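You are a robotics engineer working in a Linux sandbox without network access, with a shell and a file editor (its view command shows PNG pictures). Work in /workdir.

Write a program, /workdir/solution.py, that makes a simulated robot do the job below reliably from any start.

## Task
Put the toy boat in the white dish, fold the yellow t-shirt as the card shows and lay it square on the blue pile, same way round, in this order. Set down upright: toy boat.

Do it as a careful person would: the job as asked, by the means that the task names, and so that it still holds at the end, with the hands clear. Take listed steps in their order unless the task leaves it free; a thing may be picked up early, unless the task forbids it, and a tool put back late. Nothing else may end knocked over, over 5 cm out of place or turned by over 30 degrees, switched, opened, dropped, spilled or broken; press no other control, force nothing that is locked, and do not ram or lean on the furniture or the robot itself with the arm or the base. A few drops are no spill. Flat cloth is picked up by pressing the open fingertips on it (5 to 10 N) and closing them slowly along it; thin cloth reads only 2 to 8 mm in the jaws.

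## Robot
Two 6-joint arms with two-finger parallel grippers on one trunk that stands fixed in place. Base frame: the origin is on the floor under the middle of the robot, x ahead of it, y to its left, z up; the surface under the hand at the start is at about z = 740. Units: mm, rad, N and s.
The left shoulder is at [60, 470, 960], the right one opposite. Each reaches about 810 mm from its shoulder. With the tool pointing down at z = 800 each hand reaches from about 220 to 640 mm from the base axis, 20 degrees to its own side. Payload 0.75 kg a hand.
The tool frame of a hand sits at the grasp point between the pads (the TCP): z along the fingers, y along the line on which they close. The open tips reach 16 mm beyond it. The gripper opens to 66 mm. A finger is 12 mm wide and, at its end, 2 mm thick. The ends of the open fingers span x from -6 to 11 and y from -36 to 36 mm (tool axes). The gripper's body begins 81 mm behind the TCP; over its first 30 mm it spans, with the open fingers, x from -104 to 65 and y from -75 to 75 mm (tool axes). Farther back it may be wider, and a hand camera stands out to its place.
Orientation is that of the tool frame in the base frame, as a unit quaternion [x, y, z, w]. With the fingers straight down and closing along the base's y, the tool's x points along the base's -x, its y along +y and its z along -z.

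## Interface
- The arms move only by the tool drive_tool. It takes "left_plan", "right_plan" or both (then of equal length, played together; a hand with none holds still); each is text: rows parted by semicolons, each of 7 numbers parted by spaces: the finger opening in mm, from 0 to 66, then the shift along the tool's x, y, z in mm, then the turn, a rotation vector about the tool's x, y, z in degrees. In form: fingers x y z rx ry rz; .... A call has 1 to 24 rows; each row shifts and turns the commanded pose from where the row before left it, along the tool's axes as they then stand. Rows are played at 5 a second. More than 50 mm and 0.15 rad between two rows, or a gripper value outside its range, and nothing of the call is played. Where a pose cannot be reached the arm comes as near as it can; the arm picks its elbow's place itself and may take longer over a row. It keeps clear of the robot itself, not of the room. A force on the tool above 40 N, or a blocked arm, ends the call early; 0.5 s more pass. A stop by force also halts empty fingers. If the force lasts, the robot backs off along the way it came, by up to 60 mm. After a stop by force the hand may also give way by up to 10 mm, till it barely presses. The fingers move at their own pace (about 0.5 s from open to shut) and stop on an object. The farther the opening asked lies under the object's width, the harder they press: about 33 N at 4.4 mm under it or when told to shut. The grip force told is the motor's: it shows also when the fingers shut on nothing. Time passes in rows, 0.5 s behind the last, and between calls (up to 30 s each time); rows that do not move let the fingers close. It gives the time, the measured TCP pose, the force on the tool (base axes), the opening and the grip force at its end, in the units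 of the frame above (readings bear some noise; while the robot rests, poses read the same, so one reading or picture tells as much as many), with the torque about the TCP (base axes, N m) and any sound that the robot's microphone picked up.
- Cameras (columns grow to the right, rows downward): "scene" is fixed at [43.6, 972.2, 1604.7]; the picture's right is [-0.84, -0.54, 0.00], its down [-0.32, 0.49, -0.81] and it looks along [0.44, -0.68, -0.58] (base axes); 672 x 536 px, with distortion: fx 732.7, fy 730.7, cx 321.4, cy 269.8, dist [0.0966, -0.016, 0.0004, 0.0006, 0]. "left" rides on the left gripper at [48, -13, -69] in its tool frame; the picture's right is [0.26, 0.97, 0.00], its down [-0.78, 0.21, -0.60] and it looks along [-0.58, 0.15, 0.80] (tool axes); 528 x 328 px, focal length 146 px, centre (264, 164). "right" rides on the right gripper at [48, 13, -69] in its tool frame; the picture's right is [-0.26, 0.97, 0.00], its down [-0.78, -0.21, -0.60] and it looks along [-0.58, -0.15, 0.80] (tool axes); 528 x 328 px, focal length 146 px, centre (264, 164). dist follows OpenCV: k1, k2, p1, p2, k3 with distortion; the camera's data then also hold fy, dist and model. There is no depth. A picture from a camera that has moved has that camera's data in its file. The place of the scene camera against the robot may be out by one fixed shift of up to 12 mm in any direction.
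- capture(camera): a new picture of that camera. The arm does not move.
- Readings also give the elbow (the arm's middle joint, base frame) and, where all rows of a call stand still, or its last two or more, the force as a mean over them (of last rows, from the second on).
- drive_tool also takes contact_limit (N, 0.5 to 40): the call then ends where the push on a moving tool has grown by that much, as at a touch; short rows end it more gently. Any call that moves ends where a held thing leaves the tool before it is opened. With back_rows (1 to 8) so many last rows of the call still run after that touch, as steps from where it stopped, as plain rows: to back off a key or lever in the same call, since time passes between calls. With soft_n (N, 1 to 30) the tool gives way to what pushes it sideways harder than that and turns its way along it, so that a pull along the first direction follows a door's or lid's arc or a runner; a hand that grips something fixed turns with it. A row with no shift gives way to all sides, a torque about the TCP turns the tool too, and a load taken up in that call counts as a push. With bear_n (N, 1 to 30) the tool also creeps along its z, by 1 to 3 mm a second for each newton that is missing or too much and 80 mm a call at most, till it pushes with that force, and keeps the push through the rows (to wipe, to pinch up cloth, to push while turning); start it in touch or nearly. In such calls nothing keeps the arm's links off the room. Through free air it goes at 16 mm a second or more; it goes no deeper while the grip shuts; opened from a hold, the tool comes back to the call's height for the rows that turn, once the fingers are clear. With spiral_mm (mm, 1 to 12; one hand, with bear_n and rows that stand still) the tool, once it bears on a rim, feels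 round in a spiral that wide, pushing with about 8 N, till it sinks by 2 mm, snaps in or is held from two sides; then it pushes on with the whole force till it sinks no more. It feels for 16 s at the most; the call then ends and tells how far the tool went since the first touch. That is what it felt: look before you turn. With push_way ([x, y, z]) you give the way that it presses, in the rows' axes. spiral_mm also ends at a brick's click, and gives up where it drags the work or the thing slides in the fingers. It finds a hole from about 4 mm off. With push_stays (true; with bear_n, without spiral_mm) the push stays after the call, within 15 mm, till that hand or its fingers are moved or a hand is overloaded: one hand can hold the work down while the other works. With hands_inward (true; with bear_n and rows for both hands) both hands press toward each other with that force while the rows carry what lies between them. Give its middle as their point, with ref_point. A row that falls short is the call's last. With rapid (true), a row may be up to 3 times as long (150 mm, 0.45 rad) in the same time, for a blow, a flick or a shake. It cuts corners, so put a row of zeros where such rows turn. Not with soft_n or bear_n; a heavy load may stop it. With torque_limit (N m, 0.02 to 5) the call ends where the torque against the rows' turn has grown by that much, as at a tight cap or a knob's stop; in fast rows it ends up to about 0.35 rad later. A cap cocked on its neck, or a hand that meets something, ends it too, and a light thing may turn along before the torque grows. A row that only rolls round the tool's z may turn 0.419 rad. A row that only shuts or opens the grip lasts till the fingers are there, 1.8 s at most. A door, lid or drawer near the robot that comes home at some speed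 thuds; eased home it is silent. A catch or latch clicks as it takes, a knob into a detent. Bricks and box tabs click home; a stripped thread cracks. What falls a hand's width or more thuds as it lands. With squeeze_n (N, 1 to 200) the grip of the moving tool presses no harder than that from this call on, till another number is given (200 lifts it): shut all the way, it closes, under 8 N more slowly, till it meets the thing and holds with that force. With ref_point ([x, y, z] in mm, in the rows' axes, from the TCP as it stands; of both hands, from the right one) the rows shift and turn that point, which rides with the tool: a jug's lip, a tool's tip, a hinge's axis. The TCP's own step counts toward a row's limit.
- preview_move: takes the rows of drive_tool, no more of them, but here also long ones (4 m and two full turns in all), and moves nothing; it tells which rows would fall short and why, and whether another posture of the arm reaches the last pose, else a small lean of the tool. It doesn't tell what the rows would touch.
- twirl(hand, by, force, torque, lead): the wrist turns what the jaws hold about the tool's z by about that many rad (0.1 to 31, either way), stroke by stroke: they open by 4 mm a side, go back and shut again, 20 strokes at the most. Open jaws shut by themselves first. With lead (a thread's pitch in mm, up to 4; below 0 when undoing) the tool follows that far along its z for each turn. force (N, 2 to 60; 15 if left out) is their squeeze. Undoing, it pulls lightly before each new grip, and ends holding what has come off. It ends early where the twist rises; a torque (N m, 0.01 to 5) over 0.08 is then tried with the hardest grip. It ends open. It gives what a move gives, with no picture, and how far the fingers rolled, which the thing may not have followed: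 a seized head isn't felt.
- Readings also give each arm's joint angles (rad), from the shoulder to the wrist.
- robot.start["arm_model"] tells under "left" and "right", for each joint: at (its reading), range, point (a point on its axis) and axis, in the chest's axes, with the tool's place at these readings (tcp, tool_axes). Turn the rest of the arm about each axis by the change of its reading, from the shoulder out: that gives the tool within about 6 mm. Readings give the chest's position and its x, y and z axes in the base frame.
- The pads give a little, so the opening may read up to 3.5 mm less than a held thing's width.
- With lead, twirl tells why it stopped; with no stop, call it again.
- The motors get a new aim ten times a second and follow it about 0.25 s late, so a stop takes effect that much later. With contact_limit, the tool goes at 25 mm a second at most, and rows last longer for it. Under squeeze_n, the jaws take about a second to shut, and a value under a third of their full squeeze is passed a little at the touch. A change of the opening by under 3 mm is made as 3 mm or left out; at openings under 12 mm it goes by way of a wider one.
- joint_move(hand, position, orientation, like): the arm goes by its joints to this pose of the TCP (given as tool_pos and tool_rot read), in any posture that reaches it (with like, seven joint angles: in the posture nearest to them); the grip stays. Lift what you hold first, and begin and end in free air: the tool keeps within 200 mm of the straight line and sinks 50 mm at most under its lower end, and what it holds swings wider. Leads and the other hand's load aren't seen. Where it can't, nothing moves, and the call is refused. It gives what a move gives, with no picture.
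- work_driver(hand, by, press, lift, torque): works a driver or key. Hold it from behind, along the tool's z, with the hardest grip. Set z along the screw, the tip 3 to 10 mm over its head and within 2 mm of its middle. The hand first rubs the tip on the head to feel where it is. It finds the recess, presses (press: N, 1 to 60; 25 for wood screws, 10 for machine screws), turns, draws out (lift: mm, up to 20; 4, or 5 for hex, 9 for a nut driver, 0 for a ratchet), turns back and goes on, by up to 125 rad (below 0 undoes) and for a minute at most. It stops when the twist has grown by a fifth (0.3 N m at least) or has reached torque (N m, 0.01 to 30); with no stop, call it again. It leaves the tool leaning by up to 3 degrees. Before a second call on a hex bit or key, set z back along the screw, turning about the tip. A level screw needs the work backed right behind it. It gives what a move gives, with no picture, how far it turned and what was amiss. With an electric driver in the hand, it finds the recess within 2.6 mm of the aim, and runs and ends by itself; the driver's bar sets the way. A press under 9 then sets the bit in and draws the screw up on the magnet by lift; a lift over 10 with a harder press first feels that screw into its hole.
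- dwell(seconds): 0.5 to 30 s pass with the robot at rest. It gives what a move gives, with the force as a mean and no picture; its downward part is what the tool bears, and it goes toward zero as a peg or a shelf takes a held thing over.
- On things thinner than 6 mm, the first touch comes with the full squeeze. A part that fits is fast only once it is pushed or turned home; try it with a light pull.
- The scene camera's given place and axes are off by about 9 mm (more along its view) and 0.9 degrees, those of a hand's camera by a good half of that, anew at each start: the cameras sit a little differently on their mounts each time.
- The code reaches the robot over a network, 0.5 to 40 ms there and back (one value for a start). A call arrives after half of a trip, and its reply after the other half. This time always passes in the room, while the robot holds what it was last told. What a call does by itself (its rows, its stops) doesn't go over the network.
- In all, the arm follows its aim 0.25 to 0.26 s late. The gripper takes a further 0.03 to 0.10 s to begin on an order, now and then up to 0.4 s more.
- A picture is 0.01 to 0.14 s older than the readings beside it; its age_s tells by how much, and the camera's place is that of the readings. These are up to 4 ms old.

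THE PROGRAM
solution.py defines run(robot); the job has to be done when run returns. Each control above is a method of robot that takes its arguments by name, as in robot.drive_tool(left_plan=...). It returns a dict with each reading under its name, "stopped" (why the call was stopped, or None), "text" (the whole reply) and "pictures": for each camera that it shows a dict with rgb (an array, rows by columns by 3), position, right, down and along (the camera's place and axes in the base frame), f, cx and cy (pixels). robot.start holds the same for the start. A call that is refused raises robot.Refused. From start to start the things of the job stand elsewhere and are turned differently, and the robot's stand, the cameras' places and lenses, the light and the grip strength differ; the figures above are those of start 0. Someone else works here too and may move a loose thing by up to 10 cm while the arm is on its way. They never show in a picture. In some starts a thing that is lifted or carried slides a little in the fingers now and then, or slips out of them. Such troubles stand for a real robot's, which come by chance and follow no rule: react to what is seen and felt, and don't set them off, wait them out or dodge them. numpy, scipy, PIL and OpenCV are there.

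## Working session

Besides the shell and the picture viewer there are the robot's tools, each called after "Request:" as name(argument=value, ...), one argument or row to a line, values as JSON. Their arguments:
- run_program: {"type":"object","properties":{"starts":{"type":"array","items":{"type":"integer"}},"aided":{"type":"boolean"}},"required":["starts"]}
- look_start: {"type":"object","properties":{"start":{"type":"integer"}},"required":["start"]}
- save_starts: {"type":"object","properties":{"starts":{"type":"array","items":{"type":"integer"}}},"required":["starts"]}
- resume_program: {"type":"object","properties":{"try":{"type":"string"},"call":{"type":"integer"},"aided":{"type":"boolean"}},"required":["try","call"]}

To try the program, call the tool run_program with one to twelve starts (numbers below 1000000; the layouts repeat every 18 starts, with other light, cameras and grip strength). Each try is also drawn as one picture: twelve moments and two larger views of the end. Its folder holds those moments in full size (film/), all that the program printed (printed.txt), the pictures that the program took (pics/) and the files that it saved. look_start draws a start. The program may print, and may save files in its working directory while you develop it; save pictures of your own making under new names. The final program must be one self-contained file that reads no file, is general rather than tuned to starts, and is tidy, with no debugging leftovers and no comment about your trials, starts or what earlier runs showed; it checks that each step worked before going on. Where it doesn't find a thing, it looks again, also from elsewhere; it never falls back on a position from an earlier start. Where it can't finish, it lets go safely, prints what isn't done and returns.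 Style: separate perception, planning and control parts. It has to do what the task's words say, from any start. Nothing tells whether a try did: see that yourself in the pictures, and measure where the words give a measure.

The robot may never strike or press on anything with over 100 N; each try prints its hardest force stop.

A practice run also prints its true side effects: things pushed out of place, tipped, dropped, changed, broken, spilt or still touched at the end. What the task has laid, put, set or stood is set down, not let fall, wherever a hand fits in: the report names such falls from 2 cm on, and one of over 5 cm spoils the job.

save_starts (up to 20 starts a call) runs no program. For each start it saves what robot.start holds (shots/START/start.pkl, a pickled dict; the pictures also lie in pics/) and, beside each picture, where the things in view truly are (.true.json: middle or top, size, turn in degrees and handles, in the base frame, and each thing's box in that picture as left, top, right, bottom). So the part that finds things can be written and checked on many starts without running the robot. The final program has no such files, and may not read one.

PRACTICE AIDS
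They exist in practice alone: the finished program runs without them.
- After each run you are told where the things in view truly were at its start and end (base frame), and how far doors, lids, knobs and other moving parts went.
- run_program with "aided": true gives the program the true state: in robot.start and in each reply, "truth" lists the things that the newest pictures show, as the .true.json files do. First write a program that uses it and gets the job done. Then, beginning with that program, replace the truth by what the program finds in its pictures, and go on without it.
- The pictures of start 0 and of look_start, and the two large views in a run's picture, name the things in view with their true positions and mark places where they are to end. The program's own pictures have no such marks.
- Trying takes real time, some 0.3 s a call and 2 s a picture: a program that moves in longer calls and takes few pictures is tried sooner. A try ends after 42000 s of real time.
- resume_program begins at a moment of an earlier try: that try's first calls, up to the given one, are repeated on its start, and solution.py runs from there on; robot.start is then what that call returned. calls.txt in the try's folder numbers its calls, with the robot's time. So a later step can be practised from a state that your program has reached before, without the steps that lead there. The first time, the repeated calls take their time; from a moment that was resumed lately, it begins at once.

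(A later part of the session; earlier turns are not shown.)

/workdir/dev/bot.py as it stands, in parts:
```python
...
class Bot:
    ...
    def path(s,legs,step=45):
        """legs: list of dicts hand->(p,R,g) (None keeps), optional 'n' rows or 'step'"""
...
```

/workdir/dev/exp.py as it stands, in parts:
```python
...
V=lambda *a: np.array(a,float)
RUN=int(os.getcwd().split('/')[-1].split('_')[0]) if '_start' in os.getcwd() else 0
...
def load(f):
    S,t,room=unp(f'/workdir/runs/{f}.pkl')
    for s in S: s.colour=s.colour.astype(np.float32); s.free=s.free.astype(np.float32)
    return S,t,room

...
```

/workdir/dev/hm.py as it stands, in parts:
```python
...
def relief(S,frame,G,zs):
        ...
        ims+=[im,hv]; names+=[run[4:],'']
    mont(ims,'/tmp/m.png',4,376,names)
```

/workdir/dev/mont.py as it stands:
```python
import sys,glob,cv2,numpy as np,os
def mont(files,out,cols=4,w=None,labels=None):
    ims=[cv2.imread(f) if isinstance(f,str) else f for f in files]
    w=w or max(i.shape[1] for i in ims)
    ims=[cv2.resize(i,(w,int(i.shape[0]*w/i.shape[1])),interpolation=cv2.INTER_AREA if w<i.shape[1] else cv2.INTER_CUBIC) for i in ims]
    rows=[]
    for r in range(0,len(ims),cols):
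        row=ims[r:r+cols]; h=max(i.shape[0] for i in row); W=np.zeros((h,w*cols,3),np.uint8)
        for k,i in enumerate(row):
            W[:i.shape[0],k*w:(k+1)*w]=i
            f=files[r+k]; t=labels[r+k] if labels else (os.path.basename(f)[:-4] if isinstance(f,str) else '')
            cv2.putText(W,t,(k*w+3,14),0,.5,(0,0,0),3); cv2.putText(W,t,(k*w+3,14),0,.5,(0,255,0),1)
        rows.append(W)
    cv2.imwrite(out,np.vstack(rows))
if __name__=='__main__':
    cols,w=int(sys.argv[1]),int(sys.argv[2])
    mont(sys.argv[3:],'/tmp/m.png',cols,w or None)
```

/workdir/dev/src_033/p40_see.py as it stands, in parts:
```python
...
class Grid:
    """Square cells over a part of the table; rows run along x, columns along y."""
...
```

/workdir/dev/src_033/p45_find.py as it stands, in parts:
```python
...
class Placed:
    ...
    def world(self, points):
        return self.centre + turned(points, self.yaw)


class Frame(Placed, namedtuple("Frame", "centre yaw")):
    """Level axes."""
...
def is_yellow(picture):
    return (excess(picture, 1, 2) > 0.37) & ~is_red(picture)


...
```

```bash
cd /workdir; for d in runs/033*; do s=${d##*start}; echo "== $s V$((s%3)) rounds $(grep -c '^whole' $d/out.txt) tops $(grep -E '\] (sa|sb|sc|st) ' $d/out.txt | awk '{printf "%s ",$NF}')"; grep -E "^  size|JUDGE.*inf|again|TEXT|UNREACH|MEET|^trim" $d/out.txt | sed -E 's/Box\(centre=array|np.float64|array//g; s/(\.[0-9]{2})[0-9]+/\1/g; s/Frame\(centre=//' | cut -c1-150; done; tail -25 runs/033_start76/out.txt | grep -vE "^  File|^    |Trace" | cut -c1-220
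```

```text
== 71 V2 rounds 3 tops 836.0 824.0 818.0 818.0 
  size [-0.2 10. ] edges [11.2 -3.4 -1.4  3. ] sides -26.39 10.07 neck [80.1 19.5] [40.2 63.4 29.6 42.1 93. ]
== 73 V1 rounds 3 tops 820.0 816.0 816.0 816.0 
  size [7.3 2. ] edges [  0.5 -10.2   1.3  17.2] sides -9.43 6.62 neck [71.7 16.5] [29.2 68.6 32.4 18.6 80.8]
== 74 V2 rounds 3 tops 829.0 824.0 822.0 822.0 
  size [-10.7 -16. ] edges [-18.2  -5.3   1.9  -5.8] sides -27.14 0.16 neck [68.  -4.5] [63.8 72.8 41.5 33.4  0. ]
== 76 V1 rounds 3 tops 773.0 
[122 t=134.7 r=696] JUDGE 1 inf a place can't be looked at
== 78 V0 rounds 3 tops 824.0 818.0 817.0 817.0 
  size [-3.7 -7.5] edges [-16.7  -2.1   8.3  -2.7] sides -21.42 13.72 neck [73.   5.6] [30.1 66.9 62.1 32.3  6.7]
== 79 V1 rounds 3 tops 830.0 816.0 814.0 814.0 
  size [-9.5 15.1] edges [  7.4 -16.5   7.5   6.8] sides -13.12 10.56 neck False [60.5 65.9 26.5 39.3  inf]
[299 t=376.3 r=2407] JUDGE 1 inf its collar doesn't show in the middle
== 80 V2 rounds 3 tops 835.0 817.0 817.0 817.0 
  size [ 1.8 -2.6] edges [ 2.4 -2.6 -5.4  4. ] sides -13.03 3.24 neck [67.  -1.2] [10.5 31.3 36.6 20.5 11. ]
== 81 V0 rounds 3 tops 833.0 810.0 810.0 810.0 
  size [3.7 2.2] edges [ 3.  -1.3 -1.1  4.6] sides -8.13 5.77 neck [83.  -2.8] [14.7 23.1 32.5 30.8  5.9]
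== 83 V2 rounds 3 tops 826.0 821.0 821.0 821.0 
  size [-16.3  -6. ] edges [-0.7 -8.7 -6.3 -8.8] sides -15.94 8.54 neck [67.5 11.3] [65.3 38.3 66.7 16.4 73.8]
== 84 V0 rounds 3 tops 829.0 818.0 820.0 820.0 
Trying again: the boat slipped or the move was cut short
  size [-25.7  -9. ] edges [ -3.7 -24.9  -6.3  -1.8] sides -12.59 2.96 neck [58.1 -8.6] [102.9  99.7  63.5  15.   10.6]
== 87 V0 rounds 3 tops 833.0 818.0 819.0 819.0 
  size [-14.8  -0.7] edges [  5.3   1.9  -5.9 -16.7] sides -21.73 5.34 neck [65.  58.6] [ 59.3  67.    4.7  61.  232.6]
== 88 V1 rounds 3 tops 830.0 818.0 813.0 813.0 
  size [-11.3  -3.5] edges [  5.4 -42.  -10.7  28.6] sides -27.79 13.42 neck [64.2  6.9] [ 45.3 168.   87.4  21.3  63. ]
   stretch 422 408
   stretch 447 431
   stretch 472 448
   stretch 497 459
[86 t=89.2 r=410] stretch [[415.0, -22.0, 931.0], [451.0, -315.0, 940.0], [432.0, -395.0, 1161.0], [438.0, 65.0, 1115.0]] [473.0, -179.0, 1066.0] [ 417.1   42.8 1180.8] [ 473.5 -412.6 1200.6] [2.9, 1.8]
whole Frame(centre=array([ 288.1, -444.4]), yaw=np.float64(1.3524094440630665)) 0.26 False
hem fit S Frame(centre=array([  30.1, -276.5]), yaw=np.float64(0.23706743577396172)) print 104.0
[98 t=102.9 r=501] 03hem [[415.0, -21.0, 742.0], [485.0, -316.0, 743.0], [321.0, -439.0, 747.0], [264.0, 2.0, 750.0]] [396.0, -205.0, 746.0] 786.0
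  shut 1.6 ('left', 1.9, 33.4, array([406. , -39.2, 740. ]), array([-0.3, -5.5,  3.5]), -31, 10) ('right', 4.7, 3.9, array([ 474.5, -314.4,  740. ]), array([0.6, 0.8, 3.7]), 59, 0) 
[106 t=115.9 r=614] hem [[129.0, -217.0, 1185.0], [268.0, -473.0, 1188.0], [292.0, -501.0, 855.0], [157.0, -175.0, 854.0]] [197.0, -360.0, 791.0] [ 127.8 -219.  1189.5] [ 271.8 -469.3 1190. ] [1.8, 4.6]
whole Frame(centre=array([ 214.1, -352.7]), yaw=np.float64(0.5627400178198193)) 0.98 True
[118 t=130.3 r=691] 05flat [[490.0, 8.0, 744.0], [634.0, -254.0, 741.0], [410.0, -425.0, 741.0], [208.0, -179.0, 741.0]] [220.0, -342.0, 742.0] 773.0
dish Box(centre=array([ 681.2, -101.2]), yaw=np.float64(1.1868238913561442), size=array([121.,  96.])) [678.0, -101.0, 751.0]
[122 t=134.7 r=696] JUDGE 1 inf a place can't be looked at
Not done: the t-shirt does not lie neatly on the pile (a place can't be looked at).
core.Trouble: a place can't be looked at
[131 t=143.2 r=704] st [[490.0, 8.0, 744.0], [634.0, -254.0, 741.0], [410.0, -425.0, 741.0], [208.0, -179.0, 741.0]] [220.0, -342.0, 742.0] 773.0
[131 t=143.2 r=704] pile {'name': 'folded blue t-shirt', 'centre': [547.0, 131.0, 771.0], 'size': [189.0, 229.0, 21.0], 'yaw': -133.0, 'tilt': 0, 'foot_top_z': [761.0, 782.0]}
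[132 t=145.0 r=705] end {'name': 'toy boat', 'centre': [682.0, -99.0, 762.0], 'size': [60.0, 28.0, 35.0], 'yaw': 30.0, 'tilt': 0, 'foot_top_z': [745.0, 780.0]}
```

```bash
cd /workdir/dev; cat > hm2.py <<'EOF'
"""python3 hm2.py TAGS(comma) RUN… : ortho + height per tag"""
from hm import *
from multiprocessing import Pool
def one_(a):
    run,tag=a; S,t,room=load(f'{run}/s_{tag}'); fr=Frame(room.pile.world((5,0)),room.pile.yaw)
    G=Grid((-150,-125),(140,125),1.5); H,out=relief(S,fr,G,np.arange(760.,850,2.5))
    im=top(out,scale=170); hv=cv2.applyColorMap(np.clip((H-772)*4,0,255).astype(np.uint8)[::-1,::-1],cv2.COLORMAP_JET)
    for i in (im,hv): cv2.polylines(i,[px(G,V(*[(a*114.5,c*94.5) for a,c in((1,1),(1,-1),(-1,-1),(-1,1))]))],True,(255,255,255),1)
    Y=ndimage.binary_erosion(ndimage.binary_fill_holes(is_yellow(out))&(H>775),iterations=4); med=np.median(H[Y])-782
    cv2.putText(im,'%s %s %d/%d'%(run[9:],tag,t['top_z']-782,med),(2,11),0,0.42,(0,0,255))
    return np.hstack([im,hv])
tags=sys.argv[1].split(','); jobs=[(r,t) for r in sys.argv[2:] for t in tags if os.path.exists(f'/workdir/runs/{r}/s_{tags[-1]}.pkl')]
ims=Pool(8).map(one_,jobs); n=6; ims+=[ims[0]*0]*(-len(ims)%n)
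cv2.imwrite('/tmp/m.png',np.vstack([np.hstack(ims[i:i+n]) for i in range(0,len(ims),n)]))
EOF
python3 hm2.py sa,sb,sc 033_start{87,78,84,81,88,73,79,80,74,71,83}
```

```text
(no output)
```

View /tmp/m.png

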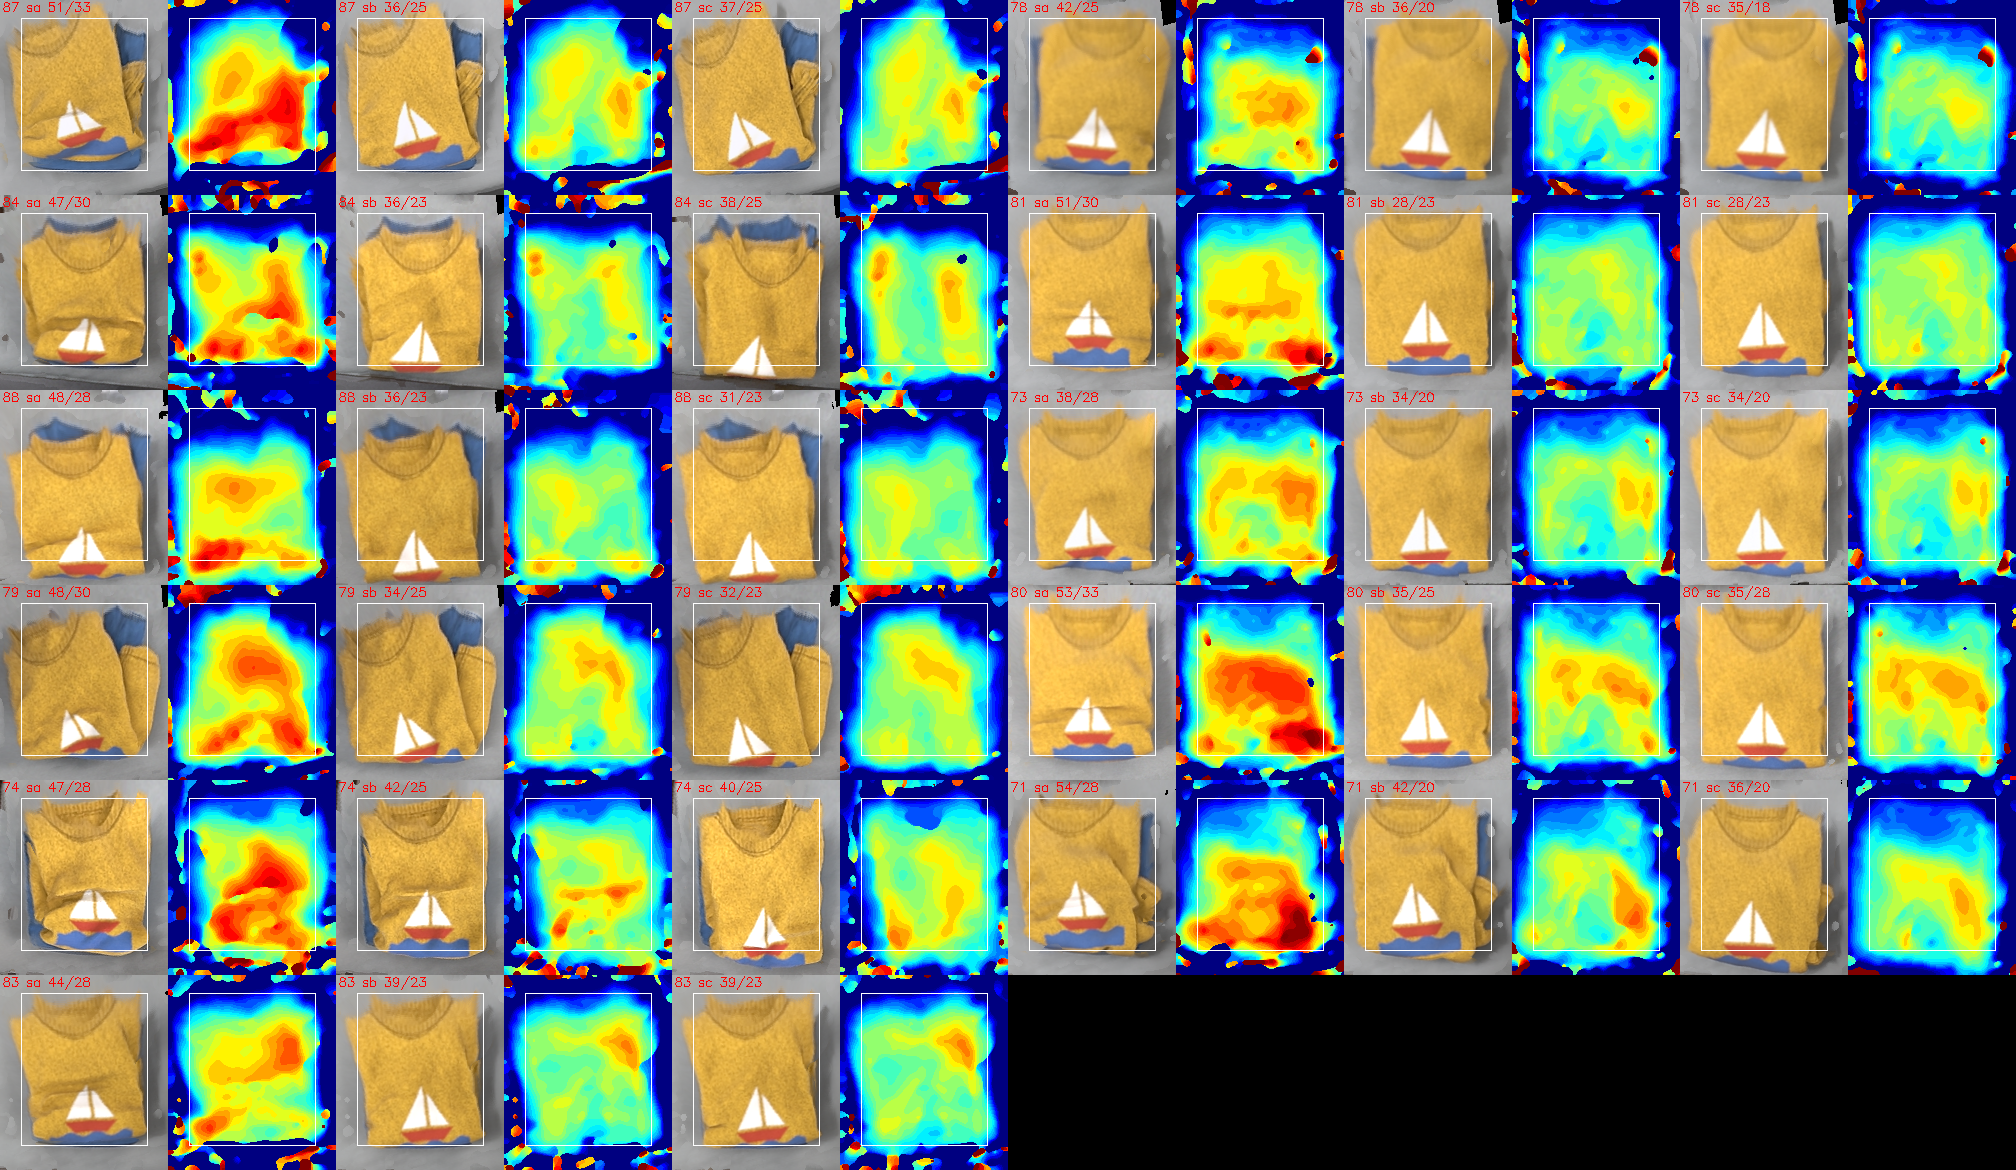

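```bash
cd /workdir/dev; wc -l src/*; cat src/p00_head.py src/p85_stack.py src/p80_fold.py
```

```text
    34 src/p00_head.py
   226 src/p10_kin.py
   157 src/p20_control.py
   118 src/p30_calib.py
   119 src/p40_see.py
   216 src/p45_find.py
   207 src/p47_shirt.py
   227 src/p50_plan.py
   251 src/p55_clothplan.py
   215 src/p60_job.py
   157 src/p70_cloth.py
   139 src/p75_spread.py
   123 src/p80_fold.py
   177 src/p85_stack.py
  2366 total
"""Put the toy boat in the dish, then fold the yellow t-shirt and lay it on the blue pile.

Parts: geometry and kinematics, control, perception, planning, and the job's steps.
Lengths are in mm, angles in rad, positions in the robot's base frame.
"""
import itertools
from collections import namedtuple

import cv2
import numpy as np
from scipy import ndimage
from scipy.optimize import least_squares
from scipy.spatial import cKDTree
from scipy.spatial.transform import Rotation

class DBG: pass  #DBG
HANDS = ("left", "right")
TABLE_Z = 740.0
PILE_TOP = TABLE_Z + 42
UP = np.array([0.0, 0.0, 1.0])


class Trouble(Exception):
    """A step of the job could not be done."""


class Mishap(Trouble):
    """Something did not go as a step expected; things have to be looked at afresh."""


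class OutOfReach(Mishap):
    """A planned move leads where an arm cannot go."""


# ======================================================================================
# The job: onto the pile
# ======================================================================================

BOTH_FLAPS = 5.0


class Stacker:
    """Turns the folded shirt over onto the pile.

    A pile that the right hand can't reach is slid nearer for that time; `home` is where it stood.
    """

    def __init__(self, bench, hands):
        self.bench, self.hands, self.arms = bench, hands, bench.arms
        self.home = None

    def view(self, box):
        return [shot for u in (-50, 45) for shot in self.bench.look({"left": at_height(box.world((u, 0)), PILE_TOP)}, 390, box.yaw)]

    def find_pile(self, covered=False):
        """Measures the pile from straight above, with the yellow shirt if that covers it."""
        pile = self.bench.room.pile
        for _ in range(3):
            shots = self.view(pile)
            mask = blue_mask(shots, PILE_TOP - 6)
            if covered:
                mask |= yellow_mask(shots, PILE_TOP + 16) & (pile.distance(CLOTH.xy) < 60)
            if CLOTH.area(largest(mask)) < 15000:
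                raise Trouble("the pile can't be seen")
            seen, pile = pile, folded_box(largest(mask), pile.yaw)
            print('pile', pile, DBG.R.truth.get('folded blue t-shirt', {}).get('centre'), DBG.R.truth.get('folded blue t-shirt', {}).get('yaw'))  #DBG
            if norm(seen.centre - pile.centre) < 20:
                break
        self.bench.room = self.bench.room._replace(pile=pile)

    def push_pile(self, place):
        """Slides the pile sideways along the table."""
        arms, room = self.arms, self.bench.room
        self.home = self.home or room.pile
        first, last = pushing_poses(room.pile, place)
        self.bench.travel({"left": moved(first, UP * 90)}, {"left": OPEN})
        arms.move(Leg({"left": moved(first, UP * 6)}, step=25))
        arms.settle(["left"], tries=1)
        arms.move(Leg({"left": first}), Leg({"left": last}, step=10))
        print('pushed', room.pile.local(place.centre), arms.tip('left') - tip_of(last), arms.force['left'])  #DBG
        back = moved(last, unit(first.p - last.p) * 26)
        arms.move(Leg({"left": back}, step=20), Leg({"left": moved(back, UP * 100)}))
        self.bench.room = room._replace(pile=place)

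    def fetch_pile(self, paths):
        self.find_pile()
        for _ in range(3):
            pile = self.bench.room.pile
            place = plan_pile_place(pile, paths)
            if norm(place.centre - pile.centre) < 7:
                return
            self.push_pile(place._replace(centre=place.world((0, -10))))
            self.find_pile()

    def return_pile(self):
        for slack in (15, 30):
            if self.home is not None and abs(self.bench.room.pile.local(self.home.centre)[1]) > slack:
                self.push_pile(self.home)
                self.find_pile(covered=True)

    def take_fold(self, package, grasps):
        """Pinches the fold; a hand that has only the outer layer takes it again, farther in. Gives where they hold it."""
        hands = self.hands
        for again in (True, True, False):
            hands.pinch(grasps, 60)
            hands.carry(hands.shift(UP * 30, 12))
            print('fold held', self.arms.opening)  #DBG
            thin = [hand for hand in HANDS if self.arms.opening[hand] < BOTH_FLAPS]
            if not (thin and again):
                return grasps
            hands.carry(hands.shift(-UP * 26, 12))
            hands.release(thin, opening=50)
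            grasps = {hand: grasp._replace(point=grasp.point + turned((-5, 10 * MIRROR[hand]), package.yaw) * (hand in thin))
                      for hand, grasp in grasps.items()}

    def turn_over(self, frame, package, grasps):
        """Lifts the package by its fold, and lays it collar first so that its underside comes up."""
        hands = self.hands
        self.fetch_pile(laying_paths(frame, package, grasps))
        pile, paths = self.bench.room.pile, laying_paths(frame, package, self.take_fold(package, grasps))
        (first, _, height), span = (paths["left"][0] + paths["right"][0]) / 2, (paths["left"] - paths["right"])[0, 1]
        hands.carry(hands.pair(package, 0, span, TABLE_Z + height - 45, 22), hands.pair(package, -30, span, PILE_TOP + height, 22))
        print('hanging', self.arms.opening)  #DBG
        hands.carry(hands.pair(pile, first, span, PILE_TOP + height + 25, 34),
                    hands.leg({hand: over_pile(pile, paths[hand][0]) for hand in HANDS}, 12))
        trim = hands.true_up()
        DBG.scene('over')  #DBG
        for k, (step, share) in enumerate(((12, 1.0), (22, 0.7), (22, 0.3), (14, 0.0)), 1):
            hands.carry(hands.leg({hand: over_pile(pile, paths[hand][k]) + share * trim[hand] for hand in HANDS}, step))
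            print('  lay', *[self.arms.tip(h) - over_pile(pile, paths[h][k]) for h in HANDS])  #DBG
        self.arms.settle(HANDS, 5.0, 1)
        print('laid', *[(self.arms.tip(h) - hands.tips[h], self.arms.opening[h]) for h in HANDS])  #DBG
        if DBG.variant: return DBG.letgo(self, pile)  #DBG
        hands.release(opening=24, away=dict.fromkeys(HANDS, turned((-14, 0), pile.yaw)))

    def inspect(self):
        pile = self.bench.room.pile
        shots = self.view(pile)
        cloth = Cloth(shots, self.bench.room, PILE_TOP + 16)
        DBG.show('pile', cloth, [], [traced(np.vstack([b.corners(), b.corners()[:1]])) for b in (pile,)])  #DBG
        return worst_flaw(cloth, find_neckline(shots[-1:], pile, PILE_TOP + 16), pile)

    def clear(self):
        """Lifts the shirt off the pile by a shoulder, so that it falls open."""
        hands, pile = self.hands, self.bench.room.pile
        for _ in range(3):
            yellow = CLOTH.depth(yellow_mask(self.view(pile), PILE_TOP + 10)) > 14
            on_pile = CLOTH.xy[yellow & (pile.distance(CLOTH.xy) < -22)]
            if len(on_pile) == 0:
                break
            point = on_pile[np.argmax(pile.local(on_pile) @ (1, -0.5))]
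            try:
                hands.pinch({"left": Grasp(point, pile.yaw + np.pi)}, 36, PILE_TOP)
                hands.carry(hands.shift(UP * 120, 25), hands.leg({"left": at_height(pile.world((0, -40)), TABLE_Z + 470)}))
            except Mishap as mishap:
                print("Trying again:", mishap)
            hands.put_down()
        self.find_pile()


# ======================================================================================
# The whole job
# ======================================================================================

PATIENCE_S = 1700.0


def fold_and_stack(bench, boat_job):
    """Spreads, folds and stacks the shirt. Starts over until it is neat, at first with a margin for what isn't seen."""
    hands = ClothHands(bench)
    stacker = Stacker(bench, hands)
    try:
        while True:
            try:
                frame = Spreader(bench, hands).run()
                boat_job.run()
                stacker.turn_over(*Folder(bench, hands, frame).run())
                share, flaw = stacker.inspect()
                DBG.after(stacker)  #DBG
            except Mishap as mishap:
                share, flaw = np.inf, str(mishap)
                hands.put_down()
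            share = DBG.judge(share, flaw)  #DBG
            if share <= np.interp(bench.arms.time / PATIENCE_S, [0.4, 1.0], [0.72, 1.0]):
                return
            if bench.arms.time > PATIENCE_S:
                raise Trouble(flaw)
            print("Folding the shirt again:", flaw)
            stacker.clear()
    finally:
        hands.put_down()
        stacker.return_pile()


def run(robot):
    bench = Bench(robot)
    DBG.bench = bench  #DBG
    undone = "the toy boat is not in the dish and the t-shirt is not folded"
    try:
        boat_job = BoatJob(bench, bench.survey())
        DBG.surveyed()  #DBG
        boat_job.run()
        undone = "the t-shirt does not lie neatly on the pile"
        fold_and_stack(bench, boat_job)
        undone = "the toy boat does not stand in the dish"
        boat_job.check()
        print("Done.")
    except (Trouble, robot.Refused) as trouble:
        print(f"Not done: {undone} ({trouble}).")
        DBG.trace()  #DBG
    bench.withdraw()
# ======================================================================================
# The job: folding the shirt
# ======================================================================================

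HANDS_APART = 126.0
STRIP_SIDE = np.array([(u, fold_line(u)) for u in range(60, 401, 20)])
STRIP_ENDS = np.vstack([COLLAR, HEM[np.abs(HEM[:, 1]) < 60]])
RIGHT_OUTLINE = np.vstack([STRIP_ENDS, mirrored(SHOULDER_SEAM), mirrored(SIDE_SEAM)])
LEFT_OUTLINE = np.vstack([STRIP_ENDS, STRIP_SIDE])
STRIP_OUTLINE = np.vstack([LEFT_OUTLINE, mirrored(STRIP_SIDE)])


class Folder:
    """Folds the face-down shirt: both sides in, then the hem to the collar. Side 1 is left, -1 right."""

    def __init__(self, bench, hands, frame):
        self.bench, self.hands, self.frame = bench, hands, frame
        self.cloth = None

    def view(self, u):
        return self.bench.look({"right": at_height(self.frame.world((u, 0)), TABLE_Z)}, 400, self.frame.yaw)

    def look(self, outline):
        """Sees the cloth afresh, and finds the shirt's frame by the part of its outline that should show."""
        self.cloth = Cloth(self.view(90) + self.view(340), self.bench.room, TABLE_Z + 10)
        self.frame = self.cloth.fit(outline, self.frame)
        print('frame', self.frame.centre, round(np.degrees(self.frame.yaw), 1), round(self.cloth.agreement(outline, self.frame), 2), ' '.join('%d:%d/%d' % (u, self.cloth.edge(self.frame, u, 1), self.cloth.edge(self.frame, u, -1)) for u in range(40, 440, 40)))  #DBG
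        DBG.show('fold', self.cloth, [], [self.frame.world(outline), self.frame.world(STRIP_OUTLINE)])  #DBG
        if self.cloth.agreement(outline, self.frame, 18.0) < 0.6:
            raise Mishap("the shirt has lost its shape")

    def corner(self, side):
        return self.frame.local(self.cloth.farthest(turned((1, side), self.frame.yaw), band=26))

    def sleeve(self, side, u, onto=None):
        """The outermost place on a sleeve, about at u, that the fingers can get at, and draw `onto` a new frame."""
        rim = self.cloth.points[np.abs(self.cloth.depth(self.cloth.points) - EDGE_INSET) < 2]
        local = self.frame.local(rim[(rim[:, 0] > 215) & (self.bench.room.pile.distance(rim) > 36)])
        local = local[(onto or self.frame).world(local)[:, 0] > 210]
        return local[np.argmax(side * local[:, 1] - 0.012 * (local[:, 0] - u) ** 2)]

    def bulge(self, side, first, last):
        """How far the cloth sticks out most over a fold line between two u, and where to take it there."""
        over, u = max((self.cloth.edge(self.frame, u, side) - fold_line(u), u) for u in range(first, last + 1, 15))
        return over, np.array([u, side * (fold_line(u) + over - EDGE_INSET)])

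    def seam(self, side, u):
        return np.array([u, side * (self.cloth.edge(self.frame, u, side) - EDGE_INSET)])

    def turn_in(self, points, onto=None, slack=(0, 0)):
        """Folds one side over, holding it at {hand: point}.

        The shirt is first drawn `onto` a new frame. `slack` leads from the points to where they would lie in flat cloth.
        """
        hands, frame, room = self.hands, self.frame, self.bench.room
        side = np.sign(next(iter(points.values()))[1])
        hands.pinch({hand: Grasp(frame.world(point), frame.yaw - side * np.pi / 2) for hand, point in points.items()})
        if onto is not None:
            self.frame = frame = onto
            ends = {hand: frame.world(point - (0, 6)) for hand, point in points.items()}
            high = min(thing.distance(end) for thing in (room.pile, room.dish) for end in ends.values()) < 26
            hands.carry(hands.shift(UP * (55 if high else 15), 20),
                        hands.leg({hand: at_height(end, TABLE_Z + (62 if high else 25)) for hand, end in ends.items()}, 16))
        flat = {hand: point + slack for hand, point in points.items()}
        ends = shift_into_reach({hand: at_height(frame.world(folded_in(point)), TABLE_Z + 13) for hand, point in flat.items()})
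        print('turn in', points, {hand: (folded_in(point), frame.local(ends[hand]) - folded_in(point)) for hand, point in flat.items()})  #DBG
        hands.carry(hands.arc(ends, {hand: max(0.72 * (abs(v) - fold_line(u)), 45) for hand, (u, v) in flat.items()}))
        hands.release(opening=24, away=dict.fromkeys(points, turned((0, -10 * side), frame.yaw)))

    def sides(self):
        """The left side with both hands; the right, which only the right hand reaches, in two goes."""
        self.look(FLAT_OUTLINE)
        strip = plan_strip(self.bench.room, self.frame, self.sleeve(1, 130))
        self.turn_in({"right": self.sleeve(1, 130, strip), "left": self.corner(1)}, strip)
        self.look(RIGHT_OUTLINE)
        self.turn_in({"right": self.seam(-1, 385)}, slack=(0, 6))
        self.look(LEFT_OUTLINE)
        self.turn_in({"right": self.sleeve(-1, 165)}, slack=(-20, -33))

    def trim(self):
        """Rolls in what still sticks out over a fold line."""
        self.look(STRIP_OUTLINE)
        for _ in range(3):
            over, point = max((self.bulge(side, 70, 415) for side in (1, -1)), key=lambda bulge: bulge[0])
            if over < 20:
                return
            print('trim', over, point)  #DBG
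            self.turn_in({nearest_hand(self.frame.world(folded_in(point))): point})
            self.look(STRIP_OUTLINE)

    def hem(self):
        """Rolls the hem's half over the collar's, low and taut so that it lies down smooth."""
        hands, frame = self.hands, self.frame
        left, right = self.corner(1) - (2, 6), self.corner(-1)
        right[1] -= np.clip(HANDS_APART - (left - right)[1], 0, 12)
        print('hem', left, right)  #DBG
        grasps = {hand: Grasp(frame.world(corner), frame.yaw + np.pi - MIRROR[hand] * 0.6, frame.yaw + MIRROR[hand] * 1.2)
                  for hand, corner in zip(HANDS, (left, right))}
        hands.pinch(eased(self.bench.room, grasps, frame.yaw + np.pi), 36)
        paths = {hand: hem_path(frame, hands.tips[hand], yaw_of(hands.axes[hand])) for hand in HANDS}
        hands.carry(*(hands.leg(shift_into_reach({hand: paths[hand][k] for hand in HANDS}), step)
                      for k, step in enumerate((15, 25, 25, 25, 20, 12))))
        DBG.scene('hemdown')  #DBG
        hands.release(opening=24, away=dict.fromkeys(HANDS, turned((-8, 0), frame.yaw)))

    def package(self):
        """The shirt's frame, its folded box, which points from the collar to the fold, and the grasps to lift it by."""
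        cloth = Cloth(self.view(50) + self.view(150), self.bench.room, TABLE_Z + 16)
        box = folded_box(cloth.mask, self.frame.yaw)
        grasps = plan_fold_grasps(cloth, box)
        print('package', box, round(np.degrees(box.yaw - self.frame.yaw), 1), [self.frame.local(g.point) for g in grasps.values()])  #DBG
        DBG.show('package', cloth, [g.point for g in grasps.values()], [traced(np.vstack([box.corners(), box.corners()[:1]]))])  #DBG
        if np.abs(box.size - self.bench.room.pile.size - (-15, 10)).max() > 45:
            raise Mishap("the shirt has not folded to the right size")
        return self.frame, box, grasps

    def run(self):
        self.sides()
        self.trim()
        self.hem()
        return self.package()
```

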